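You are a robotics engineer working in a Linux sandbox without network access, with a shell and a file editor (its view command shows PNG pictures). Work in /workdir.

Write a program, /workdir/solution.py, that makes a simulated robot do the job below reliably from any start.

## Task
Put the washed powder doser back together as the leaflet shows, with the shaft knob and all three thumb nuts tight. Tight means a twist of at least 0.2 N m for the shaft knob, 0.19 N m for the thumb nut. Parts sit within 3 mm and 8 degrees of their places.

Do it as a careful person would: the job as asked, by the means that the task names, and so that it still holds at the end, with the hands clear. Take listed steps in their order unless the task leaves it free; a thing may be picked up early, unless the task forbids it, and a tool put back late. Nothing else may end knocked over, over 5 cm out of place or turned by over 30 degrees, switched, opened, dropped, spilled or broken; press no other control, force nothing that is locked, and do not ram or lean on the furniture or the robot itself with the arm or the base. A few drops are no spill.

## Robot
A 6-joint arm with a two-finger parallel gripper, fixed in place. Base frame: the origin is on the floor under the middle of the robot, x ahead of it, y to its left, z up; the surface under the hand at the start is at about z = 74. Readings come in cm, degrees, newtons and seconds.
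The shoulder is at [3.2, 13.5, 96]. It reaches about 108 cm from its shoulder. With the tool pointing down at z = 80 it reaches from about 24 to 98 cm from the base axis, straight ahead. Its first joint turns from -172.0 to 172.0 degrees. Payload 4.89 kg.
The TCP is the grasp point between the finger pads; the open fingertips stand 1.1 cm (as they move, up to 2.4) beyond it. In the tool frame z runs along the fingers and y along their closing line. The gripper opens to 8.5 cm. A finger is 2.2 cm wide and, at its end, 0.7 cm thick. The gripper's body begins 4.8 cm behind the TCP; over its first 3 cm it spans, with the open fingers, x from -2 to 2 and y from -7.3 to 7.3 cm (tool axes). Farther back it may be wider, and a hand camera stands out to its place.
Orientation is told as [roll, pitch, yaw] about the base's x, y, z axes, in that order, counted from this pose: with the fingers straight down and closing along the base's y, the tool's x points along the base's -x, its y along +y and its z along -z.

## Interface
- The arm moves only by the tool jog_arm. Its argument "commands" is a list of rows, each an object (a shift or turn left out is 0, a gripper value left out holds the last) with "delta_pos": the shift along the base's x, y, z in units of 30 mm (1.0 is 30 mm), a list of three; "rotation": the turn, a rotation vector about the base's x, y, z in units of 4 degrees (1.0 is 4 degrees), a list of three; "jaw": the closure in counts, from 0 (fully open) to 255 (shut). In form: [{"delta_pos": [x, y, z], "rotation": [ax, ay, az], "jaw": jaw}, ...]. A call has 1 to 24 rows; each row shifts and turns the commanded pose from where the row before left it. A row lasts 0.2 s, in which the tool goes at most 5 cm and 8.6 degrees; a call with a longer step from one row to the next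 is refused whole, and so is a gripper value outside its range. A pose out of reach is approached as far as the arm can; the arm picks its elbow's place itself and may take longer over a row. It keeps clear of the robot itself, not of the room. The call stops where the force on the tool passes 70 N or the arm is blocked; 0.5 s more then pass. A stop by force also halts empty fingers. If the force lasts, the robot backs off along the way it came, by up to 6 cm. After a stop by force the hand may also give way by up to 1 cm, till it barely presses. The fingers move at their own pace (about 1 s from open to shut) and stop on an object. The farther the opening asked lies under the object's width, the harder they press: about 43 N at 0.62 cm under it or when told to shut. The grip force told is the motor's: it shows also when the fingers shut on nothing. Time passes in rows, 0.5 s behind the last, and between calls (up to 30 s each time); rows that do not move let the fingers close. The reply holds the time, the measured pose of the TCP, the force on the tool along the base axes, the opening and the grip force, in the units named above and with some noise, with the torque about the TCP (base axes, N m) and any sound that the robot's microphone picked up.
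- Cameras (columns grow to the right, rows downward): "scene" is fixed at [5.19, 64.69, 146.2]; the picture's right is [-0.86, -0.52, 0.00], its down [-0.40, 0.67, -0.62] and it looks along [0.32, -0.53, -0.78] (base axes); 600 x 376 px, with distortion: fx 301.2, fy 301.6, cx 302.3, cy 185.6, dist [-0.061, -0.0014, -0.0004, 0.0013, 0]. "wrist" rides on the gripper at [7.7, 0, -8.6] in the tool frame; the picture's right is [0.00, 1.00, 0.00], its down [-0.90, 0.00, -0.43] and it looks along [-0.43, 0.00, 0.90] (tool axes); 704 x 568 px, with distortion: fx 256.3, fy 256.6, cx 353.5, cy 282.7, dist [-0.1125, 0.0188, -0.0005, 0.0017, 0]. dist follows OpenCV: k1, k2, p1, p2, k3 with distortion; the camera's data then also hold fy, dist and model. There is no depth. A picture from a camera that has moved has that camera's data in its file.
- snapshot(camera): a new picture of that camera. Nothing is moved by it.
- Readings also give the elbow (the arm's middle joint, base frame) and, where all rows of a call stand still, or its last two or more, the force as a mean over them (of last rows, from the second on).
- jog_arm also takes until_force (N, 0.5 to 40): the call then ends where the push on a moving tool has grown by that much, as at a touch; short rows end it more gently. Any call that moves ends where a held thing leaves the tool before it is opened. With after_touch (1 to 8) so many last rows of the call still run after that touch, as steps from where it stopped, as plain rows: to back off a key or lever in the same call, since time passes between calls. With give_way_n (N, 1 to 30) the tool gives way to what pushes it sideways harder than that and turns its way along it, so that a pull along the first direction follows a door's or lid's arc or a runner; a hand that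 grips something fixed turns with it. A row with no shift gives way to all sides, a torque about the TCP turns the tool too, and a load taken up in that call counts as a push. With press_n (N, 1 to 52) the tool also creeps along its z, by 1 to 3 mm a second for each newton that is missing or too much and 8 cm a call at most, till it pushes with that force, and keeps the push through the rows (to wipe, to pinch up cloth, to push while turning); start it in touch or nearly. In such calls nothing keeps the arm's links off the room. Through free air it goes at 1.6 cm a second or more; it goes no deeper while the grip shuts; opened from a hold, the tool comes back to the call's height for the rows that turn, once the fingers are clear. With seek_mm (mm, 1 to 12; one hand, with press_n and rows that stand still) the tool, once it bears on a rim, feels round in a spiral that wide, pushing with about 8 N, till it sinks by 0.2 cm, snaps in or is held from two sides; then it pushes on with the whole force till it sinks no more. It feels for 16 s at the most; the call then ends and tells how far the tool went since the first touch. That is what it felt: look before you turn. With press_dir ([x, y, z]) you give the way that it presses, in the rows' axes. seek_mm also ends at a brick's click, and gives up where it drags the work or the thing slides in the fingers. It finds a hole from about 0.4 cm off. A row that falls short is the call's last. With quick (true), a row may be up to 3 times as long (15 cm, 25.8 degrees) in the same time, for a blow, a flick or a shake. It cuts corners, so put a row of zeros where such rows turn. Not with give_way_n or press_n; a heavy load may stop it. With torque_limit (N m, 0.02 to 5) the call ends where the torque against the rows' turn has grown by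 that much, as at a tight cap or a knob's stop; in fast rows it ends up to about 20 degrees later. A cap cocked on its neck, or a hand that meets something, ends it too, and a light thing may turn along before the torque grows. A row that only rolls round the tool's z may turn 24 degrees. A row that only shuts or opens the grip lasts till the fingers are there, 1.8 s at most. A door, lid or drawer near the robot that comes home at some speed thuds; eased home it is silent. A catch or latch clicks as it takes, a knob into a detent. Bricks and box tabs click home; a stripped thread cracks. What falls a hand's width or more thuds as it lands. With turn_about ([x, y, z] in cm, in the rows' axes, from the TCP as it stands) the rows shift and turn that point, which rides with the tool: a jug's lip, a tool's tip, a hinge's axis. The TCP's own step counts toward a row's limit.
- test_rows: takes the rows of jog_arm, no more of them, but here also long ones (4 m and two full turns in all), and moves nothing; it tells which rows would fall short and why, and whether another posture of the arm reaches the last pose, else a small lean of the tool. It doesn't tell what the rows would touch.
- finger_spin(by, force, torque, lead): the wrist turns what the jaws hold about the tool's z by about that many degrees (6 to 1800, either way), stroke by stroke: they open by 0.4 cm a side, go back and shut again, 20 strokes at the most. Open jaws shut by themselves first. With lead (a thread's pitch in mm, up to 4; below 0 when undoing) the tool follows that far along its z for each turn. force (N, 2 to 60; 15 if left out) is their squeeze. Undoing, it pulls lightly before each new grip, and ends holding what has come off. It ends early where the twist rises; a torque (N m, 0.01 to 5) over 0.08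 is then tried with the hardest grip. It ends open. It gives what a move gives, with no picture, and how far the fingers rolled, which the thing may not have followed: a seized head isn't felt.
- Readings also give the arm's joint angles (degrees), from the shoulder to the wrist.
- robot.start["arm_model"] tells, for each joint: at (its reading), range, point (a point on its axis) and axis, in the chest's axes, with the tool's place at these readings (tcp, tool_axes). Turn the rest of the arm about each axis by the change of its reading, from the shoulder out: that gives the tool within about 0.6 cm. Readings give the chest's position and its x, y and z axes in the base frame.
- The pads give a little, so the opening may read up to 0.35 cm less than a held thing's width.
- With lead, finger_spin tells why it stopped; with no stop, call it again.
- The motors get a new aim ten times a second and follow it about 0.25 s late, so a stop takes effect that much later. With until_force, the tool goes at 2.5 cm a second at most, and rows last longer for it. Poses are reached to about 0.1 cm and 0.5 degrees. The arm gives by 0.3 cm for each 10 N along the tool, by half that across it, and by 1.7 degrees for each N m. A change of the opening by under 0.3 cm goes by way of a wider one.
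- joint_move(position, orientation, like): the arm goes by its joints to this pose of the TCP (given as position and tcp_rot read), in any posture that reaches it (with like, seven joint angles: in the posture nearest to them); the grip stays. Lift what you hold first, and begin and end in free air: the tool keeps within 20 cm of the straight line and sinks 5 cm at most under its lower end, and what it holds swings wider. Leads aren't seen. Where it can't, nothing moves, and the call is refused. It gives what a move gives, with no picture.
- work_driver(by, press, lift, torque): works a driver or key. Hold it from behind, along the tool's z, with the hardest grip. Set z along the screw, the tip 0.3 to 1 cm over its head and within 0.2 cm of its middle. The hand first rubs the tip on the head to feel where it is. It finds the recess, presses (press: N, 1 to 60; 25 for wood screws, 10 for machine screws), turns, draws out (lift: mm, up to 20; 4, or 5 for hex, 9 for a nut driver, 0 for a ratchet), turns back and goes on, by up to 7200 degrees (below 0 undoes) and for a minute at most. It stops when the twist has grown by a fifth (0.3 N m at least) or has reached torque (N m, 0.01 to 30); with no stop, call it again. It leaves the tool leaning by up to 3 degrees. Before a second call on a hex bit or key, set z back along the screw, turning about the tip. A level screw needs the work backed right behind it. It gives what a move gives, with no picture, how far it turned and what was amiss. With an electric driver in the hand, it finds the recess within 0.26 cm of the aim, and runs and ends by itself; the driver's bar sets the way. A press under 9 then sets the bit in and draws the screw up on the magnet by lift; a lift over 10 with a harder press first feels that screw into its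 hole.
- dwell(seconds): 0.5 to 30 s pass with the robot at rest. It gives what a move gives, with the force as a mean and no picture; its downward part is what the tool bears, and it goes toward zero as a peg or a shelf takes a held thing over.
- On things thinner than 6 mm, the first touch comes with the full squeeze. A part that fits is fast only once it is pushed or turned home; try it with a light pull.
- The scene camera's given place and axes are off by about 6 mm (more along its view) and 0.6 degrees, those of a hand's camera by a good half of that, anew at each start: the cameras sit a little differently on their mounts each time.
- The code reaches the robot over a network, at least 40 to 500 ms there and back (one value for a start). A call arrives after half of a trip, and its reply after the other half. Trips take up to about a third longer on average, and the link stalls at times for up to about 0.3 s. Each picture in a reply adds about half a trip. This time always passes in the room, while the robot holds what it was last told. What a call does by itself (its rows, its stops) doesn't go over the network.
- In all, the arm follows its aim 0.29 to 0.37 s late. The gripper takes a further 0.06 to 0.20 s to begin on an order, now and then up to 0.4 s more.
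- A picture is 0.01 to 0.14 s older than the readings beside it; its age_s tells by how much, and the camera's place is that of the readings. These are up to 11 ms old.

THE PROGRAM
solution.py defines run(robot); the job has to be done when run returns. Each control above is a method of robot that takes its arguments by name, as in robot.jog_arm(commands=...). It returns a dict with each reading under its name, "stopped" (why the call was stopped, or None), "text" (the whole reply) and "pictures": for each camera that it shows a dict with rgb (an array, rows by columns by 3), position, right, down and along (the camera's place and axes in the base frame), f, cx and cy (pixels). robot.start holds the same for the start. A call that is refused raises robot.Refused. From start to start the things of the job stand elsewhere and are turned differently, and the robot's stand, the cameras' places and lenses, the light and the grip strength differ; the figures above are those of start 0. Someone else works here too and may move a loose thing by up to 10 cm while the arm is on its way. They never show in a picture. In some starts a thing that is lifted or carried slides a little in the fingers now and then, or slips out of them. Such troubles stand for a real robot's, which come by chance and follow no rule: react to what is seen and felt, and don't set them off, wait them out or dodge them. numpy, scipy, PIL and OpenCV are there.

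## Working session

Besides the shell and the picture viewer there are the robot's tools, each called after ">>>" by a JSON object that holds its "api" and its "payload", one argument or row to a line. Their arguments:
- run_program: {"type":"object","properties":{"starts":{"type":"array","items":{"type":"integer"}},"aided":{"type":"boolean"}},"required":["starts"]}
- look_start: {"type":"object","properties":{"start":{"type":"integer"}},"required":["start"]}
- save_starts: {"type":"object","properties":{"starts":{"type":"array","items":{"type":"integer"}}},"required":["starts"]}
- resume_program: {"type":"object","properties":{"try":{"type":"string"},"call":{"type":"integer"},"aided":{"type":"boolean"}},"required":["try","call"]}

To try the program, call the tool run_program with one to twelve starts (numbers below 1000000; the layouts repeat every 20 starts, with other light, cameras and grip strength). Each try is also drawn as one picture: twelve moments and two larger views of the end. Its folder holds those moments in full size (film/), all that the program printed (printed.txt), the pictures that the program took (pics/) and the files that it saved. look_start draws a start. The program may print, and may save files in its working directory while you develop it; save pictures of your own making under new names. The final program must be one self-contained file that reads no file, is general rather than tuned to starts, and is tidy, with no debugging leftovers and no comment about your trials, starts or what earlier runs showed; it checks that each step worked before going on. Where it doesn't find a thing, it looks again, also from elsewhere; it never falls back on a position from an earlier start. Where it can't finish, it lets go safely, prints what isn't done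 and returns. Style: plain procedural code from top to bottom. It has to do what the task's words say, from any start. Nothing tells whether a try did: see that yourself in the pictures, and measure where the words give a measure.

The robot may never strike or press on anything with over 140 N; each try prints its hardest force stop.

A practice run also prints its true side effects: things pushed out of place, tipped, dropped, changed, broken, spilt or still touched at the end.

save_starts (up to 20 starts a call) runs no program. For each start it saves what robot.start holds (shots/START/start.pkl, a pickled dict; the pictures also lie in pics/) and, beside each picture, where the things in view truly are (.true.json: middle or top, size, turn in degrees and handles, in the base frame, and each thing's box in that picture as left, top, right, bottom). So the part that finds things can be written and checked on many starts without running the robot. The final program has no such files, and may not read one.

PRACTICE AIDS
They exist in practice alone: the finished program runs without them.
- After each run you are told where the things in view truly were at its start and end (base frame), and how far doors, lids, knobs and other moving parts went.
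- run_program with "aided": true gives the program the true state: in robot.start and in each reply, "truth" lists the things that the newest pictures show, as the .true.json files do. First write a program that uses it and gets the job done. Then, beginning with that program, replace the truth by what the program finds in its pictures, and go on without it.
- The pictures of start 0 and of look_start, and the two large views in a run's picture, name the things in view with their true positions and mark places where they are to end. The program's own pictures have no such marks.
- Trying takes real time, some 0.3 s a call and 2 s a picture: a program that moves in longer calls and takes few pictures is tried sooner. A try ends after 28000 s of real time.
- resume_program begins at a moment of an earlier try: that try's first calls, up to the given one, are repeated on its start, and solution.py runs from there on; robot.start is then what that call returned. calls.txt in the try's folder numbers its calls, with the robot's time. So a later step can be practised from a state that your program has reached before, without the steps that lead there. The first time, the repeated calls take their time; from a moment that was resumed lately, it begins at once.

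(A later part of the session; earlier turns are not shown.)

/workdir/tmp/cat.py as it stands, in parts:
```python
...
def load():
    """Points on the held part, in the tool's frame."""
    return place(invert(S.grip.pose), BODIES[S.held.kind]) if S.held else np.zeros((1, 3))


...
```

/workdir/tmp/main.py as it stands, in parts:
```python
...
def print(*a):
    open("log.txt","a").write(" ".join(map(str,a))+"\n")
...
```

```bash
cd /workdir && cat src/j_search.py src/g_turn.py
```

```text
# ---------------------------------------------------------------- looking for what has moved or fallen

# For each part: a colour that it has however it lies, and the radius of the patch that it makes.
PATCHES = {"white disc": ("plain", 6), "blue disc": ("blue", 6), "ring": ("red", 1), "sleeve": ("plain", 1.6),
           "knob": ("plain", 1.3), "wiper": ("green", 1), "nut": ("yellow", 1), "bridge": ("plain", 2),
           "hopper": ("plain", 4), "screen": ("plain", 3.6), "lid": ("yellow", 4)}


def tour():
    """Pictures of the whole table; every tour takes them from other places."""
    stations = [(-20, -45), (2, -45), (2, -15), (-20, -15), (-20, 15), (-20, 42), (0, 42), (0, 15)]
    if S.tours % 2:
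        stations = [(-14, -56), (22, -45), (20, -15), (-10, -28), (-26, 0), (-10, 28), (20, 18), (22, 45), (-14, 54)]
    yaw = heading(S.base[1][:, 0]) + (0, 0, 70, -70)[S.tours % 4]
    S.tours += 1
    return [shoot(place(S.base, (u, v, 32 + 6 * (u > 10))), yaw) for u, v in stations]


def forget_moved(views):
    """Strikes the loose parts off that these views should show and don't."""
    for part in list(S.loose):
        near = [view for view in showing(views, middle_of(part), 4) if apart(view.origin, part.pose[0]) < 32]
        fits = [fit([view], form_of(part), part.pose, (0.1,) * 3 + (1,) * 3, (2, 1.5))
                for view in showing(unhidden(near, middle_of(part), part), middle_of(part), 3)]
        if fits and max(support for _, _, support, _ in fits) < 0.3:
            log("gone", part.kind, part.pose[0].round(1))  #DBG
            S.loose = without(S.loose, part)


def blinded(views, kind):
    """The views without the known things that have this part's colour, and without the room around the table."""
    colour = PATCHES[kind][0]
    alike = [place(part.pose, BODIES[part.kind]) for part in S.loose + S.fitted if PATCHES[part.kind][0] == colour]
    if colour == "plain":
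        alike += [place(S.base, BODIES["doser"]), S.holders]
        views = [restricted(view, TABLE, on_table) for view in views]
    return [masked(view, np.vstack([S.leaflet, *alike]), 0.6) for view in views]


def strange_patches(kind, views, middle, half):
    """Places where something has this part's colour and isn't one of the known things, the likeliest first."""
    (colour, radius), views, grid = PATCHES[kind], blinded(views, kind), plan_grid(middle, half, 0.4)
    far = np.linalg.norm(plan_grid((0, 0), 0.4 * round(radius * 3.5 + 7), 0.4), axis=-1)
    levels, scores = TABLE + min(radius, HEIGHTS[kind] / 2) + np.array([0, 1.5, 3, 4.5, 6.5]), []
    for z in levels:
        values, seen = fused(views, grid, z, colour)
        inside, share = mean_under(values, seen, far < radius)
        around = spread(values, far > 1.4 * radius + 1) / (far > 1.4 * radius + 1).sum()
        scores.append((inside - around) * ramp(share, 0.2, 0.9) - 0.02 * (z - levels[0]))
    score = np.max(scores, 0) * (on_table(grid) > -1)
    return [np.r_[grid[cell], levels[np.argmax(scores, 0)[cell]]]
            for _, cell in peaks_of(score, grid, 0.3, max(3, 1.5 * radius), 6)]


def guessed_lies(kind, views, point):
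    """Middles and turns to try: every lie at this point, and those near it that cover the part's colour best."""
    (colour, radius), body = PATCHES[kind], BODIES[kind][::len(BODIES[kind]) // 70] - MIDDLES[kind]
    maps = [np.where(view.free > 0, colour_map(view, colour), np.uint8(110)) for view in blinded(views, kind)]
    spots, guesses = plan_grid(point, 0.6 * radius + 0.6, 0.1 * radius + 0.1).reshape(-1, 2), []
    for lie in LIES[kind]:
        options = []
        for yaw in range(0, 360, 24) if lie[1] % 180 or kind in ("wiper", "bridge") else (0, 20, 40):
            R = about_z(yaw) @ turn(lie)
            lowest = place(resting(kind, R, point), MIDDLES[kind])[2]
            middles = np.c_[spots, np.full(len(spots), lowest if point[2] < lowest + 1 else point[2])]
            cover = sum(sample(values, project(view, middles[:, None] + body @ R.T)).mean(1)
                        for view, values in zip(views, maps))
            options.append((cover.max(), (middles[cover.argmax()], R)))
            guesses.append((middles.mean(0), R))
        guesses += [guess for _, guess in sorted(options, key=lambda option: -option[0])[:4]]
    return guesses


def rate_lie(kind, views, known, middle, R):
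    """Fits a part that has its middle here and is turned like this: how likely it is there, and its pose.

    A part rests on something, and it isn't inside the table or inside one of the known things.
    Only its blade tells which way round the wiper is.
    """
    pose, _, support, count = fit(views, WHOLES[kind], (middle - R @ MIDDLES[kind], R), (1, 1, 1, 20, 20, 20),
                                  (9, 6, 3.5, 2, 1.5))
    body = place(pose, BODIES[kind])
    gap, beside = body[:, 2].min() - TABLE, known.query(body, distance_upper_bound=2)[0]
    crowded = min(FEET[kind], HEIGHTS[kind] / 2) - known.query(place(pose, MIDDLES[kind]))[0]
    afloat = 0.3 * np.clip(gap - 0.15, 0, 0.3) + 0.2 * (min(gap, beside.min()) > 1)
    sunk = 0.5 * max(0, -gap - 0.15) + max(0, np.mean(beside < 0.3) - 0.15) + 0.3 * ramp(crowded, 0.4, 0.9)
    if kind == "wiper":
        blade, back = blade_seen(views, pose)
        support += 0.2 * (blade - back) - 0.1 * (tilt_of(pose[1]) > 60)
    return support * min(1, count / 50) - afloat - sunk, pose


def recognise(kind, views, middle, R):
    """How a part lies that is seen about here: the support that the pictures give it, and its pose."""
    guesses, views = [(middle, R)] + guessed_lies(kind, views, middle), unhidden(views, middle)
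    known, axis = cKDTree(obstacles()), HEIGHTS[kind] / 2 * UP
    options = [rate_lie(kind, views, known, *guess) for guess in guesses]
    rolls = [(0, 0, 0), (180, 0, 0)] + [(0, 0, 20), (0, 0, 40)] * (SIDES.get(kind) == 6)
    rolls += [(90, 0, 0), (-90, 0, 0), (0, 0, 180), (0, 180, 0)] * (kind == "wiper")
    for (_, pose), roll in product(sorted(options, key=lambda option: -option[0])[:3], rolls):
        rolled = place(pose, axis + turn(roll) @ (MIDDLES[kind] - axis))
        options.append(rate_lie(kind, views, known, rolled, pose[1] @ turn(roll)))
    support, pose = best_of(options)
    log("recognise", kind, middle.round(1), "->", place(pose, MIDDLES[kind]).round(1), "tilt", round(tilt_of(pose[1])), round(support, 2))  #DBG
    return support, normalised(kind, pose)


def inspect(kind, pose):
    """Looks closely at what seems to be a part of this kind, and notes it as loose if it is one.

    It takes better signs where a part seemed to be before and couldn't be gripped.
    """
    middle = place(pose, MIDDLES[kind])
    views = views_around(middle, 16 + 2 * PATCHES[kind][1])
    support, pose = recognise(kind, views, middle, pose[1])
    if support < 0.7 and apart(place(pose, MIDDLES[kind]), middle) > 1:
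        support, pose = recognise(kind, views, place(pose, MIDDLES[kind]), pose[1])
    part = SimpleNamespace(kind=kind, pose=pose, slack=FREE)
    if tilt_of(pose[1]) < 8 and abs(pose[0][2] - TABLE) < 0.3 and kind != "wiper":
        part.pose, part.slack = level_pose(*pose[0][:2], TABLE, heading(pose[1][:, 0])), table_slack(kind)
    found = support > 0.55 + 0.12 * sum(apart(middle_of(part), point) < 2 for point in S.phantoms)
    if found:
        S.loose.append(part)
    return found


def hunt(kind, views, middle, half):
    """Follows up all that these views show of a part that is missed, the surest signs first."""
    upright = [(place(pose, MIDDLES[kind]), pose[1]) for _, pose in spot(kind, views, middle, half)
               if not any(overlap(kind, pose, part) for part in S.loose + S.fitted)]
    doubts = []
    for point, R in upright[:4] + [(point, np.eye(3)) for point in strange_patches(kind, views, middle, half)]:
        if missed(kind):
            support, pose = recognise(kind, showing(views, point, 3), point, R)
            if support > 0.7:
                inspect(kind, pose)
            elif support > 0.25:
                doubts.append((support, pose))
    for _, pose in sorted(doubts, key=lambda doubt: -doubt[0])[:3]:
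        if missed(kind):
            inspect(kind, pose)


def lies_on_things(kind, middle):
    """Middles and turns with which a part may have come to rest on the known things around this point."""
    def cells(points):
        return tuple(np.clip(np.rint(2 * (points[:, :2] - middle[:2])).astype(int) + 60, 0, 120).T)

    points, levels = obstacles(), np.full((121, 121), TABLE)
    np.maximum.at(levels, cells(points), points[:, 2])
    spots = plan_grid(middle, 13.5, max(1.5, 0.5 * PATCHES[kind][1])).reshape(-1, 2)
    covered = cKDTree(points[points[:, 2] < TABLE + 6, :2]).query(spots)[0] < 0.6
    for lie in LIES[kind] + [(0, 45, 0)] * (kind == "sleeve"):
        for yaw in range(0, 360, 36) if lie[1] % 180 or kind in ("wiper", "bridge") else (0,):
            R = about_z(yaw) @ turn(lie)
            body = (BODIES[kind] - MIDDLES[kind]) @ R.T
            for spot in spots[covered]:
                yield np.r_[spot, np.percentile(levels[cells(spot + body[:, :2])] - body[:, 2], 90)], R


def comb(kind, middle):
    """Looks for a part by its outline alone, on the things around this point where its colour doesn't stand out."""
    guesses, known = list(lies_on_things(kind, middle)), cKDTree(obstacles())
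    views = views_around(middle + 4 * UP, 24) if guesses else []
    rough = [fit(views, WHOLES[kind], (at - R @ MIDDLES[kind], R), (1, 1, 1, 20, 20, 20), (9, 4)) for at, R in guesses]
    options = [rate_lie(kind, views, known, place(pose, MIDDLES[kind]), pose[1])
               for pose, _, _, _ in sorted(rough, key=lambda result: -result[2] * min(result[3], 100))[:300]]
    for _ in range(3):
        support, pose = best_of(options)
        log("comb", kind, round(support, 2), pose and place(pose, MIDDLES[kind]).round(1), pose and round(tilt_of(pose[1])))  #DBG
        if support < 0.4 or inspect(kind, pose):
            break
        options = [option for option in options if apart(*(place(p, MIDDLES[kind]) for p in (option[1], pose))) > 2]


def look_again(views, middle, half):
    """Brings the list of loose parts up to date by these views."""
    forget_moved(views)
    for kind in COUNTS:
        if missed(kind):
            hunt(kind, views, middle, half)
    if not any(missed(kind) for kind in ("knob", "wiper")):
        map_holders(views)
    log("missed", {kind: missed(kind) for kind in COUNTS if missed(kind)})  #DBG


# ---------------------------------------------------------------- righting a part, or bringing it within reach

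# The heights on a round part's axis at which it can be gripped when it lies.
WAISTS = {"sleeve": (3.5, 2.3), "ring": (0.6,), "nut": (1.0, 0.75), "knob": (1.5, 1.3)}

# How thick the flat parts are at their edge.
EDGES = {"white disc": 1.0, "blue disc": 0.8, "screen": 0.5, "lid": 1.0}


def laying_pose(pose, grip):
    """The tool's pose for setting a part down in this pose, with the fingertips just off the table."""
    tool = compose(pose, grip.pose)
    return above(tool, max(0, TABLE + 0.2 - box_feet(tool, gripper_boxes(grip.width, grip.width))[0]))


def rising_axes(kind, R):
    """The axes of a lying part of which one should be turned upward next."""
    if kind == "wiper":
        return [R[:, 2] if abs(R[2, 0]) > 0.7 else -R[:, 0]]
    if kind not in (*WAISTS, "hopper"):
        return []
    if R[2, 2] < -0.7:
        return [R @ about_z(yaw)[:, 0] for yaw in range(0, 360, 30)]
    return [R[:, 2], -R[:, 2]] if kind in EITHER_WAY_UP else [R[:, 2]]


def tipping_holds(kind, R, axis, across):
    """Where a lying part may be held while this axis is turned up: the width and the points."""
    if kind == "wiper":
        spots, raised = ((-1, 1), 0) if abs(R[2, 0]) > 0.7 else ((-2.2,), 0.4)
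        return 2.2 * abs(across[1]) + 1.2 * abs(across[2]), [(x, 0, 0.6) + raised * R[2] for x in spots]
    if kind == "hopper" and R[2, 2] < -0.7:
        return 3.2, [1.4 * UP]
    if kind == "hopper":
        return 1.1, [10.6 * UP + side * across for side in (-4.25, 4.25)]
    heights = [HEIGHTS[kind] - z if axis @ R[:, 2] < -0.5 else z for z in WAISTS[kind]]
    return GRIPS[kind][0], [z * UP for z in heights]


def tipping_grips(kind, pose):
    """The grips across a lying part with which it can be set down a quarter turn nearer to standing."""
    for axis in rising_axes(kind, pose[1]):
        closing = unit(np.cross(axis, UP))
        lie = turn(closing * np.degrees(np.arccos(axis[2]))) @ pose[1]
        if kind == "wiper" and lie[2, 2] > 0.9:
            lie = about_z(heading(lie[:, 0])) @ turn(LIES[kind][0])
        width, points = tipping_holds(kind, pose[1], axis, closing @ pose[1])
        leans = (63, 56, 49, 42, 35) if kind == "hopper" else (35, 42, 49, 56)
        for lean, side, point, edge, depth in product(leans, (1, -1), points, (0, -0.6, 0.6), (1.2, 0.7, 0.35)):
            fingers = turn(-lean * closing) @ np.cross(axis, closing)
            R = np.c_[np.cross(side * closing, fingers), side * closing, fingers]
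            tool = place(pose, point) - R @ (edge, 0, tip_depth(width) - depth), R
            grip = SimpleNamespace(pose=compose(invert(pose), tool), width=width, lie=lie)
            laid = resting(kind, lie, (0, 0))
            laying = laying_pose(laid, grip)
            fall = laying[0][2] - compose(laid, grip.pose)[0][2]
            grip.cost = 0.3 * abs(edge) + 0.4 * (1.2 - depth) + fall + 0.01 * (63 - lean) * (kind == "hopper")
            boxes = gripper_boxes(width, width + SPARE)
            if box_feet(laying, boxes)[1:].min() > TABLE + 0.6 and box_feet(tool, boxes).min() > TABLE + 0.1:
                yield grip


def edge_grips(kind, pose):
    """The grips on the edge of a flat part with which it is set down aslant and the right side up.

    Where the part lies too level for the hand, the fingers come wide open and lift its edge as they close.
    """
    body, middle = place(pose, BODIES[kind]), place(pose, MIDDLES[kind])
    for yaw, side in product(range(0, 360, 15), (1, -1)):
        fingers, width = about_z(yaw)[:, 0], EDGES[kind]
        closed = SimpleNamespace(width=width, lie=turn(29 * np.cross(UP, fingers)), pose=(
            width / 2 * UP - (FEET[kind] - 1.7 + tip_depth(width)) * fingers,
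            np.c_[np.cross(side * UP, fingers), side * UP, fingers]))
        way = pose[1] @ fingers
        lift = max(0, 29 + np.degrees(np.arcsin(way[2])))
        lifted = turn(lift * unit(np.cross(UP, way))) @ pose[1]
        tool = compose(resting(kind, lifted, middle + 0.02 * lift * way, body[:, 2].min()), closed.pose)
        local = place(invert(tool), body)
        opening = 2 * np.abs(local[(np.abs(local[:, 0]) < 1.1) & (local[:, 2] < 2.4), 1]).max(initial=0)
        if width / 2 < opening < FULL_OPENING - SPARE:
            yield SimpleNamespace(pose=compose(invert(pose), tool), width=opening, cost=0.01 * lift, closed=closed)


def righting_grips(kind, pose):
    return list((edge_grips if kind in EDGES else tipping_grips)(kind, pose))


def least_cost(grips):
    return min([grip.cost for grip in grips] + [1])


def rough_grips(kind, pose, drawback):
    """Grips across a part (the hopper's spout), good enough to bring it to a place with more room."""
    body = place(pose, BODIES[kind])
    spots = place(pose, CORES[kind] + (1.3 * UP if kind == "hopper" else BODIES[kind].mean(0)))
    holds = [(0, 0.4), (-0.6, 0.4), (0.6, 0.4)] if len(spots) == 1 else [(0, 0.4), (0, -0.05)]
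    for spot, yaw, lean, (edge, depth) in product(spots, range(0, 360, 12), (0, -18, 18, -36, 36, -54, 54), holds):
        R = tool_axes(yaw, lean)
        local = (body - spot) @ R
        across = local[np.abs(local[:, 0] + edge) < 1.1, 1]
        width = np.ptp(across) if len(across) else np.inf
        if width < (7 if len(spots) == 1 else 2 * FEET[kind] + 1.8):
            tool = spot + R @ (-edge, (across.min() + across.max()) / 2, depth - tip_depth(width)), R
            rise = max(0, body[:, 2].min() + 0.25 - box_feet(tool, gripper_boxes(width, width))[0])
            cost = 0.004 * abs(lean) + 0.3 * abs(edge) - 0.5 * depth + rise + 0.1 * (width - 2 * FEET[kind])
            if rise < 0.7:
                yield SimpleNamespace(pose=compose(invert(pose), above(tool, rise)),
                                      width=width, lie=pose[1], cost=drawback + cost)


def free_spots(points, near):
    """Places on the table with room around them, well within reach."""
    grid = plan_grid(S.pivot, 78, 3)
    reach = np.linalg.norm(grid - S.pivot[:2], axis=-1)
    usable = (on_table(grid) > 12) & (reach > 40) & (reach < 76)
    room = cKDTree(points[:, :2]).query(grid)[0]
    score = usable * (10 + np.minimum(room, 14) - 0.05 * np.linalg.norm(grid - near[:2], axis=-1))
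    return [np.r_[grid[cell], TABLE] for _, cell in peaks_of(score, grid, 0, 10, 4)]


def plan_laying(part, grip):
    """Where to set a part down from this grip so that it is easy to take again: the rating and its pose."""
    points, options, best = obstacles(part), [], (-np.inf, None)
    beside = cKDTree(points[:, :2])
    for rank, spot in enumerate(free_spots(points, part.pose[0])):
        scene = surroundings(points, spot)
        for yaw in range(0, 360, 30):
            pose = resting(part.kind, about_z(yaw) @ grip.lie, spot)
            tool, room = laying_pose(pose, grip), beside.query(place(pose, BODIES[part.kind])[:, :2])[0].min()
            options.append((ease(tool, grip, SPARE, scene, 0.5, 4) + min(room - 2, 0)
                            - 0.02 * rank - 0.0005 * abs(twist(*tool)), pose))
    for rating, pose in sorted(options, key=lambda option: -option[0]):
        if rating < best[0] + 0.25:
            break
        if not standing(normalised(part.kind, pose)):
            laid = SimpleNamespace(kind=part.kind, pose=pose)
            grips = sorted(righting_grips(part.kind, pose), key=lambda grip: grip.cost)
            rating += best_of(ranked(laid, grips, points))[0] - 0.75 + least_cost(grips)
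        best = best_of([best, (rating, pose)])
    return best


def plan_detour(part, seat):
    """How to set a part down elsewhere, nearer to standing if it lies: the rating, the grip and the new pose."""
    kind, best = part.kind, (-np.inf, None, None)
    fine = list(upright_grips(kind, range(-48, 49, 8))) if standing(part.pose) else righting_grips(kind, part.pose)
    grips = sorted([*fine, *rough_grips(kind, part.pose, least_cost(fine) + 1)], key=lambda grip: grip.cost)
    for rating, grip in ranked(part, grips, obstacles(part))[:8]:
        if rating + 0.2 < best[0]:
            break
        laying, pose = plan_laying(part, getattr(grip, "closed", grip))
        best = best_of([best, (rating + laying, grip, pose)])
    rating, grip, pose = best
    if grip and standing(part.pose):
        rating = min(rating, plan_grip(SimpleNamespace(kind=kind, pose=pose), seat)[0])
    return rating, grip, pose
```

```bash
cd /workdir && cat src/k_fit.py; cat tmp/dbg.py; cat build.sh
```

```text
# ---------------------------------------------------------------- screwing

TIGHT = {"knob": 0.2, "nut": 0.19}
PITCH = 0.125


def roll_rows(angle, pace):
    """Rows that turn the tool about its own axis, clockwise from above."""
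    count = max(1, int(np.ceil(abs(angle) / pace)))
    return [row(rotation=S.aim[1][:, 2] * angle / count)] * count


def start_thread(seat):
    """Turns the held knob or nut onto its stud; a light pull tells whether the thread has taken it."""
    move(above(S.aim, -0.15))
    grip, angle = compose(invert(seat), S.aim), min(300, twist(*S.aim) + 155)
    poses = [compose(compose(seat, level_pose(0, 0, 0, -a)), grip) for a in np.linspace(0, angle, int(angle / 8) + 2)]
    stopped = jog([row(b[0] - a[0], turn_vector(b[1] @ a[1].T)) for a, b in zip(poses, poses[1:])] + [row()] * 2)
    log("first turn", stopped, round(angle), S.force, S.reply["wrist_torque"], S.width)  #DBG
    return not stopped and advance(UP, 0.7, 5, 0.1) and holding()


def turning_pose(part):
    """The tool's pose at the start of a stroke on a knob or nut, which sinks as it is turned."""
    width, height = GRIPS[part.kind]
    level = max(0, 0.75 - PITCH * part.turned / 360)
    p, R = compose(part.pose, ((level + height + tip_depth(width)) * UP, FINGERS_DOWN))
    return p, R @ about_z(twist(p, R) - 160)


def regrip(part):
    """Opens, turns back and takes a new hold of a knob or nut."""
    width = GRIPS[part.kind][0]
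    jog([jaw_row(width + 1.1)] + roll_rows(twist(*S.aim) - 160, 23) + [row()])
    steady()
    jog(rows_between(S.aim, turning_pose(part), 0.5) + [row(), jaw_row(0)])
    if abs(S.width - width) > 0.5:
        open_to(width + 1.1)
        move(above(S.aim, 5), step=1.5)
        S.fitted = without(S.fitted, part)
        raise Hitch("it came off its stud")


def torque_in(reply):
    """The twist with which the held thing resists the tool's turn."""
    return -np.dot(reply["wrist_torque"], S.R[:, 2])


def tighten(part):
    """Turns on in small steps till the part is well over tight or the fingers keep slipping."""
    slipped = 0
    for count in range(60):
        if twist(*S.aim) < -155:
            regrip(part)
        jog(roll_rows(3, 3))
        torque = torque_in(S.reply)
        if torque > max(part.torque, TIGHT[part.kind]):
            part.torque = max(part.torque, (torque + torque_in(S.robot.dwell(seconds=0.5))) / 2)
        log("step", round(torque, 2), round(part.torque, 3), S.width, round(twist(*S.aim)), S.reply.get("heard", ""))  #DBG
        slipped += 3 * (slipped > 0 or torque > 0.14)
        if part.torque > TIGHT[part.kind] + 0.1 or slipped > 130 or count > 15 and not slipped:
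            break
    return slipped > 0


def is_tight(part):
    return part.kind not in SCREWED or part.torque > TIGHT[part.kind] + 0.03


def screw_down(part):
    """Runs a started knob or nut down its thread, stroke by stroke, and tightens it."""
    tries = 0
    for _ in range(14):
        regrip(part)
        start = twist(*S.aim)
        stopped = jog(roll_rows(315, 15 if part.turned > 1700 else 23) + [row()], torque_limit=0.12)
        part.turned += start - twist(*S.aim)
        log("stroke", bool(stopped), round(part.turned), S.force, S.reply["wrist_torque"], S.width, S.reply["finger_force"])  #DBG
        if stopped or part.turned > 2800:
            tries += tighten(part)
        if is_tight(part) or tries > 2:
            break
    open_to(GRIPS[part.kind][0] + 1.1)
    go(pulled_in(above(S.aim, 7)), step=1.5)
    log("screwed", part.kind, round(part.torque, 3), round(part.turned))  #DBG


def screw_again(part):
    """Comes back to a knob or nut that is on its stud and not tight yet."""
    open_to(GRIPS[part.kind][0] + 1.1)
    travel(pulled_in(above(turning_pose(part), 5)))
    go(above(turning_pose(part), 2.2))
    screw_down(part)
    if not is_tight(part):
        raise Hitch("it doesn't get tight")


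# ---------------------------------------------------------------- fitting a part

SEATED = {**SHAPES, "screen": shape(circle(0.68, 3, 3, LIGHT))}
IN_HAND = {**SHAPES, **{kind: shape(SHAPES[kind].edges, pieces=WHOLES[kind].pieces) for kind in ("sleeve", "hopper")}}


def measure_in_hand(slide, loosely):
    """Measures where the held part is: slid along the fingers by about this much or, loosely, shifted and turned."""
    view, form, held = look(), IN_HAND[S.held.kind], invert(S.grip.pose)
    origin, axes = compose(invert(view.tool), (view.origin, view.axes))
    views, pads = [SimpleNamespace(**{**vars(view), "origin": origin, "axes": axes})], (tip_depth(S.width) - 0.5) * UP
    slack, starts = (0.05, 0.05, 0.4, 0, 0.7, 3), [(0, slide, 0)]
    if loosely:
        slack, starts = (0.3, 0.3, 0.3, 0.7, 3, 3), product((-0.5, 0, 0.5), (-0.6, 0, 0.6), (-10, 0, 10))
    fits = [fit(views, form, held, slack, (7, 4, 2.5, 1.5))]
    for x, z, pitch in starts if fits[0][2] < 0.55 else ():
        slid = compose((pads + (x, 0, z) - turn([0, pitch, 0]) @ pads, turn([0, pitch, 0])), held)
        fits.append(fit(views, form, slid, slack, (7, 4, 2.5, 1.5)))
    pose, _, support, _ = max(fits, key=lambda result: result[2] + 0.15 * (result is fits[0]))
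    log("in hand", np.r_[pose[0] - held[0], turn_vector(pose[1] @ held[1].T)].round(2), round(support, 2), "w", S.width)  #DBG
    if support > 0.45:
        S.grip.pose = invert(pose)


def turn_stack(angle):
    """Notes that the discs and all between them have turned on the shaft; returns that turn as a pose."""
    turning = compose(compose(S.base, level_pose(0, 0, 0, angle)), invert(S.base))
    for part in S.fitted:
        part.pose = compose(turning, part.pose)
    return turning


def measure_stack(view):
    """Measures how the white disc is turned in its play, by its empty pockets and the sleeves in the others."""
    disc, filled = fitted("white disc")[0], len(fitted("sleeve"))
    form = shape(*[circle(1.645, 0.1, 0.9, PALE, at, True) for at in POCKETS[filled:]],
                 *[circle(radius, 4.57, 4.57, LIGHT, at, radius < 1.5)
                   for at in POCKETS[:filled] for radius in (1.6, 1.37)])
    pose, _, support, _ = fit([view], form, disc.pose, (0.1, 0.1, 0, 0, 0, 3))
    log("stack", place(invert(S.base), pose[0]).round(2), round(heading(pose[1][:, 0]) - heading(S.base[1][:, 0]), 2), round(support, 2))  #DBG
    if support > 0.4:
        turn_stack(turn_vector(pose[1] @ disc.pose[1].T)[2])


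def square_stack():
    """Turns the blue disc, which is seated and still held, and all under it to the middle of their play."""
    off = wrap(heading(S.R @ S.grip.pose[1][0]) - heading(S.base[1][:, 0]), 60)
    log("square", round(off, 2))  #DBG
    if abs(off) > 0.4:
        move(compose(turn_stack(-off), S.aim), rest=1)


def push_home(kind, seat):
    """Lowers the held part onto its seat, more firmly and feeling round where it snags; tells whether it got there."""
    def excess():
        return compose((S.p, S.R), invert(S.grip.pose))[0] - seat[0]

    gentle = kind == "wiper"
    met = advance(-UP, excess()[2] + 0.7, 6 if gentle else 8, 0.3)
    log("lowered", met, excess().round(2), S.force, S.reply["wrist_torque"])  #DBG
    start = above(S.aim, 0.5)
    for offset in six_round(0.2) + six_round(0.4, 30) if kind == "hopper" else ():
        if excess()[2] > 2 and holding():
            move(above(S.aim, 0.5), compose(level_pose(*offset, 0), start))
            met = advance(-UP, excess()[2] + 0.7, 8, 0.3)
            log("pecked", met, excess().round(2), S.force, S.reply["wrist_torque"])  #DBG
    if met and abs(excess()[2]) < 0.2:
        return holding()
    if excess()[2] > (0.4 if gentle else 0.2) and holding():
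        met = advance(-UP, excess()[2] + 0.8, 9 if gentle else 16, 0.15)
        log("pushed", met, excess().round(2), S.force, S.reply["wrist_torque"])  #DBG
    if excess()[2] > 0.5 and holding():
        jog([row()] * 3, press_n=9 if gentle else 12, seek_mm=4, press_dir=[0, 0, -1])
        log("seek", excess().round(2), S.force)  #DBG
        met = advance(-UP, max(0, excess()[2]) + 0.8, 8, 0.15)
        log("pushed", met, excess().round(2), S.force, S.reply["wrist_torque"])  #DBG
    if not (holding() and (met or S.force[2] > 4)):
        return False
    measure_in_hand(-0.7, kind != "sleeve")
    log("home", excess().round(2))  #DBG
    return excess()[2] < 0.5 and np.hypot(*excess()[:2]) < 0.45


def is_seated(part, doubt=0.0):
    """Looks whether the part fitted last sits where it belongs, from the side too if need be; else strikes it off."""
    views, least = [look()], doubt + (0.28 if part.kind in ("ring", "knob") else 0.42)
    if part.kind in ("white disc", "ring", "sleeve"):
        measure_stack(views[0])
    for _ in range(2):
        pose, _, support, _ = fit(views, SEATED[part.kind], part.pose, (0.3, 0.3, 0.3, 0, 0, 3), (7, 4, 2.5, 1.5))
        shift = pose[0] - part.pose[0]
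        log("seated", shift.round(2), turn_vector(pose[1] @ part.pose[1].T).round(2), round(support, 2))  #DBG
        if support > least and np.hypot(*shift[:2]) < 0.3 and shift[2] < 0.5 + 0.5 * (not is_tight(part)):
            return True
        views = views_around(part.pose[0] + UP, 18, (-70, 70)) if len(views) == 1 else views
    S.fitted = without(S.fitted, part)
    return False


def on_seat(kind, seat):
    return SimpleNamespace(kind=kind, pose=seat, turned=300, torque=0)


def put(seat):
    """Fits the held part on its seat."""
    kind, scene = S.held.kind, seat_scene(seat)
    _, pose = plan_setting(kind, S.grip, seat, scene)
    S.focus = None
    for attempt in range(3 if pose else 0):
        travel(above(compose(pose, S.grip.pose), ENTRIES[kind] + 1.6))
        check_hold()
        measure_in_hand(0.6, kind in ("wiper", "bridge", "hopper") or attempt > 0)
        tool = compose(pose, S.grip.pose)
        log("put", kind, attempt, round(ease(tool, S.grip, 0.55, scene, 0.5, ENTRIES[kind]), 2), tool[0].round(2))  #DBG
        if ease(tool, S.grip, 0.55, scene, 0.5, ENTRIES[kind]) < -1.5:
            raise Hitch("it sits badly in the fingers")
        go(above(tool, ENTRIES[kind] + 0.7))
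        if kind in SCREWED:
            met = advance(-UP, ENTRIES[kind] + 0.5, 4, 0.3)
            log("touch", met, (S.p - tool[0]).round(2))  #DBG
            if met and holding() and start_thread(pose):
                break
        elif push_home(kind, pose):
            break
        check_hold()
        if advance(UP, tool[0][2] + ENTRIES[kind] + 1.6 - S.aim[0][2], 25):
            check_hold()
            let_go(0.55)
            raise Hitch("it jammed on its way in")
    else:
        raise Hitch("it doesn't go onto its seat")
    part, S.focus = on_seat(kind, seat), seat[0]
    S.fitted.append(part)
    if kind in SCREWED:
        S.held = None
        screw_down(part)
    else:
        if kind == "blue disc":
            square_stack()
        let_go(0.55)
    if not (part.turned > 1500 and is_tight(part) or is_seated(part)):
        raise Hitch("it doesn't sit where it belongs")




# ---- development hooks
import pickle, base64, traceback, os
np.set_printoptions(suppress=True, linewidth=200)
CALLS = [0]; SHOTS = []; LAST = [""]; TRUTH = []
def log(*a):
    LAST[0] = " ".join(map(str, a))
    with open("log.txt", "a") as f: f.write(f"[{CALLS[0]} t{S.reply['time_s']:.0f} p{len(SHOTS)}] " + LAST[0].replace("\n", " | ") + "\n")
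def state():
    return {k: v for k, v in vars(S).items() if k not in ("robot", "reply", "p", "R", "width", "force", "joints")}
def checkpoint():
    pickle.dump(state(), open(f"state_{CALLS[0]}.pkl", "wb")); log("CHECKPOINT", len(S.fitted))
class Spy:
    def __init__(self, robot): self.r = robot; self.start = robot.start; self.Refused = robot.Refused
    def __getattr__(self, name):
        def call(**kw):
            reply = getattr(self.r, name)(**kw); CALLS[0] += 1
            if reply.get('truth'): TRUTH[:] = reply['truth']
            if name == "snapshot":
                for cam, pic in reply["pictures"].items():
                    SHOTS.append(dict(cam=cam, pic={**pic, "rgb": cv2.imencode(".png", pic["rgb"])[1]}, width=S.width, call=CALLS[0], truth=reply.get("truth"),
                        held=getattr(S.held, "kind", None), grip=getattr(getattr(S, "grip", None), "pose", None), loose=[(q.kind, q.pose) for q in S.loose], fitted=[(q.kind, q.pose) for q in S.fitted], mount=S.mount, p=S.p, R=S.R))
                    pickle.dump(SHOTS[-1], open(f"shot_{len(SHOTS):03d}.pkl", "wb")); SHOTS[-1] = None
            with open("trace.txt", "a") as f:
                f.write(f"{CALLS[0]} {name} {len(kw.get('commands', []))} { {k: v for k, v in kw.items() if k != 'commands'} } " + reply["text"].replace("\n", " | ") + "\n")
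            return reply
        return call
MAIN = [run]
def run(robot):
    try: MAIN[0](Spy(robot))
    except Exception:
        log("EXC", traceback.format_exc()); print(traceback.format_exc()[-400:])
#!/bin/bash
# usage: build.sh [extra.py] | build.sh final
cd /workdir
if [ "$1" = final ]; then cat src/*.py | grep -v '#DBG$' > solution.py
else cat src/*.py tmp/dbg.py $1 > solution.py
fi
python3 -m py_compile solution.py
```

```bash
cd /workdir && ls runs/037_start3016/pics | head -6; cat runs/037_start3016/pics/$(ls runs/037_start3016/pics | grep json | sed -n 5p); cat > tmp/pl.py <<'E'
import sys, json, glob, re
d=sys.argv[1]; a,b=int(sys.argv[2]),int(sys.argv[3])
calls=[l.split() for l in open(d+'/calls.txt') if 'snapshot' in l]
fs=sorted(glob.glob(d+'/pics/*wrist.json'))
for k,f in enumerate(fs):
    if a<=k<=b:
        j=json.load(open(f)); c=calls[k-1] if k else ['0','0']
        print(k, f.split('/')[-1][:3], 'call',c[0],'t',c[1], [round(x,1) for x in j['position']])
E
python3 tmp/pl.py runs/037_start3016 14 75; cat tmp/dev.py; ls tmp/*.py | tr '\n' ' '
```

```text
000_scene.json
000_scene.png
000_wrist.json
000_wrist.png
003_wrist.json
003_wrist.png
{"position": [32.62, -60.99, 105.84], "right": [0.703, 0.7112, 0.0001], "down": [0.6428, -0.6354, 0.428], "along": [0.3045, -0.3007, -0.9038], "f": 256.3, "cx": 353.5, "cy": 282.7, "fy": 256.6, "dist": [-0.1125, 0.0188, -0.0005, 0.0017, 0], "model": "radial", "age_s": 0.129}14 035 call 29 t 43.1 [61.3, -31.1, 98.9]
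15 039 call 32 t 57.1 [55.6, 3.9, 97.5]
16 041 call 34 t 58.7 [55.7, 3.9, 90.0]
17 047 call 39 t 64.1 [55.8, 3.8, 86.1]
18 051 call 42 t 71.9 [59.1, -20.9, 99.5]
19 059 call 48 t 84.2 [59.1, -20.9, 97.8]
20 063 call 51 t 92.2 [81.0, 4.2, 96.0]
21 065 call 53 t 93.8 [80.9, 4.1, 88.5]
22 071 call 58 t 99.5 [80.8, 4.2, 85.2]
23 076 call 62 t 108.8 [57.6, -22.2, 98.6]
24 082 call 67 t 118.5 [57.6, -22.2, 99.5]
25 086 call 70 t 124.0 [64.0, -12.1, 99.4]
26 088 call 72 t 125.6 [63.9, -11.9, 92.0]
27 094 call 77 t 131.1 [64.1, -12.0, 88.3]
28 098 call 80 t 138.4 [61.2, -25.6, 95.6]
29 100 call 84 t 144.7 [37.0, -66.2, 102.1]
30 100 call 87 t 148.4 [23.2, -55.3, 101.9]
31 100 call 90 t 153.7 [17.8, -72.2, 102.0]
32 100 call 92 t 155.4 [34.3, -64.1, 95.7]
33 101 call 97 t 160.8 [23.1, -55.2, 95.7]
34 101 call 103 t 173.6 [18.6, -68.8, 95.5]
35 101 call 105 t 177.7 [37.3, -62.0, 95.1]
36 101 call 107 t 181.7 [25.7, -53.7, 95.0]
37 102 call 110 t 194.5 [22.1, -67.4, 95.0]
38 102 call 112 t 199.0 [35.3, -66.1, 95.2]
39 102 call 114 t 203.1 [24.0, -57.5, 95.1]
40 102 call 117 t 213.2 [19.9, -71.0, 95.0]
41 102 call 119 t 218.0 [61.1, -25.8, 93.0]
42 103 call 121 t 222.1 [40.6, -66.2, 106.1]
43 103 call 124 t 231.7 [22.0, -51.7, 106.2]
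44 103 call 126 t 236.2 [14.8, -74.3, 106.2]
45 103 call 128 t 240.7 [13.6, -57.4, 106.2]
46 103 call 130 t 248.2 [43.0, -68.8, 112.0]
47 104 call 132 t 251.2 [65.1, -51.0, 112.1]
48 104 call 134 t 254.1 [36.1, -40.4, 106.0]
49 104 call 136 t 257.0 [44.5, -9.1, 106.0]
50 104 call 138 t 260.1 [75.5, -0.8, 106.0]
51 105 call 140 t 263.2 [80.2, -25.5, 112.2]
52 105 call 142 t 265.8 [85.1, -7.9, 112.2]
53 105 call 144 t 268.1 [87.1, 19.6, 106.2]
54 105 call 146 t 271.0 [85.4, -34.5, 111.2]
55 105 call 148 t 283.8 [71.3, -36.0, 101.2]
56 106 call 150 t 288.3 [77.5, -48.6, 111.2]
57 106 call 152 t 292.8 [84.4, -32.9, 108.2]
58 106 call 155 t 303.0 [70.5, -34.5, 98.2]
59 106 call 157 t 307.1 [76.7, -47.1, 108.0]
60 106 call 159 t 311.2 [61.1, -25.7, 99.8]
61 107 call 162 t 320.5 [60.8, -20.3, 101.1]
62 107 call 164 t 324.6 [46.9, -22.0, 101.1]
63 107 call 166 t 328.7 [53.3, -34.6, 101.0]
64 107 call 169 t 366.0 [70.7, -20.3, 101.9]
65 107 call 171 t 370.1 [53.3, -23.1, 101.9]
66 108 call 173 t 374.4 [62.0, -38.6, 101.9]
67 108 call 176 t 409.9 [68.3, -33.9, 103.4]
68 108 call 178 t 411.6 [54.3, -33.8, 103.4]
69 108 call 183 t 417.0 [59.2, -47.1, 103.4]
70 109 call 186 t 424.9 [68.5, -25.1, 101.5]
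71 109 call 191 t 432.5 [54.5, -26.6, 101.6]
72 109 call 194 t 437.7 [60.8, -39.3, 101.5]
73 109 call 196 t 439.3 [37.0, -66.2, 101.8]
74 110 call 201 t 444.7 [23.0, -55.2, 101.8]
75 110 call 205 t 453.6 [17.6, -72.2, 101.8]
import sys, glob, pickle, json, types, time
import numpy as np, cv2
np.set_printoptions(suppress=True,precision=3,linewidth=200)
src=''.join(open(f).read() for f in sorted(glob.glob('/workdir/src/*.py')))
open('/workdir/tmp/cat.py','w').write(src)
exec(compile(src,'/workdir/tmp/cat.py','exec'))
S.mount=np.zeros(6); S.calibrated=False; S.held=None
def log(*a): print(*a)
def load_start(i): return pickle.load(open(f'/workdir/shots/{i}/start.pkl','rb'))
def truth(i):
    seen={}
    for c in ['scene','wrist']:
        for t in json.load(open(f'/workdir/shots/{i}/pics/000_{c}.true.json'))['things']: seen[(t['name'],tuple(t['centre']))]=t
    return list(seen.values())
def sheet(ims,cols,name='/workdir/tmp/v.png'):
    ims=[np.clip(i,0,255).astype(np.uint8) for i in ims]
    h=max(i.shape[0] for i in ims); w=max(i.shape[1] for i in ims)
    ims=[cv2.copyMakeBorder(i,0,h-i.shape[0],0,w-i.shape[1],cv2.BORDER_CONSTANT) for i in ims]
    while len(ims)%cols: ims.append(np.zeros_like(ims[0]))
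    cv2.imwrite(name,np.vstack([np.hstack(ims[k:k+cols]) for k in range(0,len(ims),cols)])[:,:,::-1])
S.pivot=np.array([6.,0,96])
def survey(i):
    f=sorted(glob.glob(f'/workdir/runs/*_start{i}/survey.pkl'))[-1]
    return pickle.load(open(f,'rb'))
def draw(v,items,s=1,crop=None):
    im=cv2.resize(np.clip(255*(v.image/255)**.8,0,255).astype(np.uint8),None,fx=s,fy=s,interpolation=cv2.INTER_CUBIC)
    for form,pose in items:
        for q in visible_edges(v,form,pose,S.mount)[1]: cv2.circle(im,tuple(((q+.5)*s*16-8).astype(int)),int(8*min(s,2)),(255,0,255),-1,cv2.LINE_AA,4)
    if crop is not None:
        x,y,h=crop; im=cv2.getRectSubPix(im,(int(2*h*s),int(2*h*s)),(float(x*s),float(y*s)))
    return im
CAL=pickle.load(open('/workdir/tmp/cal.pkl','rb'))
NAMES={'white dosing disc':'white disc','blue dosing disc':'blue disc','dosing sleeve':'sleeve','spacer ring':'ring','powder wiper':'wiper','hopper bridge':'bridge','steel hopper':'hopper','lump screen':'screen','hopper lid':'lid','shaft knob':'knob','thumb nut':'nut'}
def setup(i):
    base,out=survey(i)
    S.base,S.mount=CAL[i]; S.calibrated=True
    views=[make_view(o['pic'],o['r']['width']) for o in out]
    seen={}
    for o in out:
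        for t in o['truth'] or []:
            if t['name'] in NAMES: seen[(t['name'],round(t['centre'][0]),round(t['centre'][1]))]=t
    return views,list(seen.values())
def shot(run,k):
    d=pickle.load(open(glob.glob(f'/workdir/runs/{run}/shot_{k:03d}.pkl')[0],'rb'))
    S.mount=d['mount']; S.calibrated=True
    v=make_view({**d['pic'],'rgb':cv2.imdecode(d['pic']['rgb'],1)},d['width'] if d['cam']=='wrist' else None); v.d=d
    return v
def state(run,k=-1):
    f=sorted(glob.glob(f'/workdir/runs/{run}/state_*.pkl'),key=lambda f:int(f.split('_')[-1][:-4]))[k]
    vars(S).update(pickle.load(open(f,'rb')))
def upgrade():
    if hasattr(S,'fixtures'):
        f=S.fixtures; hold=(np.abs(f[:,2]-TABLE-np.round(f[:,2]-TABLE))>.05); S.holders=f[hold]; S.leaflet=f[~hold]; del S.fixtures
    S.tours=0
_state=state
def state(run,k=-1):
    if hasattr(S,'table'): del S.table
    _state(run,k)
    if hasattr(S,'table'): S.outline=ConvexHull(S.table.points).equations
_up=upgrade
def upgrade():
    _up()
    if hasattr(S,'table'): S.outline=ConvexHull(S.table.points).equations
S.tried=[]; S.hitches=0
def cap():
    h=[p for p in S.loose if p.kind=="hopper"]
    S.holders=S.holders[(S.holders[:,2]<TABLE+2)|(np.linalg.norm(S.holders[:,:2]-h[0].pose[0][:2],axis=1)<6 if h else False)]
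_up2=upgrade
def upgrade():
    _up2()
    if not hasattr(S,'table'): S.outline=ConvexHull(place(S.base,[(u,v,0) for u in (-32,38) for v in (-64,64)])[:,:2]).equations
S.phantoms=[]
def load_state(run,call):
    fs=sorted(glob.glob(f'/workdir/runs/{run}/state_*.pkl'),key=lambda f:int(f.split('_')[-1][:-4]))
    f=[f for f in fs if int(f.split('_')[-1][:-4])<=call][-1]; vars(S).update(pickle.load(open(f,'rb')))
_state2=state
def state(run,k=-1):
    S.walls=None; _state2(run,k)
    if S.walls is None: S.walls=[(S.base[1]@side,(S.base[1]@side)@S.base[0]+e+room) for (side,room),e in zip(ROOM_BEYOND_TABLE,(38.7,65,62))]
tmp/a.py tmp/armscan.py tmp/cases.py tmp/cat.py tmp/dbg.py tmp/dev.py tmp/e80.py tmp/e81.py tmp/e82.py tmp/e83.py tmp/ed.py tmp/geo.py tmp/homes.py tmp/lib0.py tmp/lint.py tmp/m2.py tmp/main.py tmp/meas.py tmp/mont.py tmp/pl.py tmp/q.py tmp/show.py tmp/t1.py tmp/t10.py tmp/t11.py tmp/t12.py tmp/t13.py tmp/t14.py tmp/t15.py tmp/t16.py tmp/t17.py tmp/t18.py tmp/t19.py tmp/t2.py tmp/t20.py tmp/t21.py tmp/t22.py tmp/t23.py tmp/t3.py tmp/t30.py tmp/t31.py tmp/t32.py tmp/t33.py tmp/t4.py tmp/t40.py tmp/t41.py tmp/t42.py tmp/t43.py tmp/t44.py tmp/t45.py tmp/t46.py tmp/t47.py tmp/t48.py tmp/t49.py tmp/t5.py tmp/t50.py tmp/t51.py tmp/t52.py tmp/t53.py tmp/t6.py tmp/t60.py tmp/t61.py tmp/t62.py tmp/t62b.py tmp/t63.py tmp/t64.py tmp/t65.py tmp/t66.py tmp/t7.py tmp/t70.py tmp/t71.py tmp/t72.py tmp/t73.py tmp/t74.py tmp/t75.py tmp/t76.py tmp/t77.py tmp/t78.py tmp/t79.py tmp/t8.py tmp/t80.py tmp/t9.py tmp/t_end.py tmp/t_end2.py tmp/t_end3.py tmp/t_flip.py tmp/t_home.py tmp/t_home2.py tmp/t_w2.py tmp/t_w3.py tmp/t_wip.py tmp/tr.py tmp/walls.py tmp/walls2.py tmp/x.py tmp/x1.py tmp/x_body.py tmp/x_drop.py tmp/x_fault.py tmp/x_flip.py tmp/x_low.py tmp/x_res.py tmp/x_rim.py tmp/x_wall.py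 tmp/zoom.py 
```

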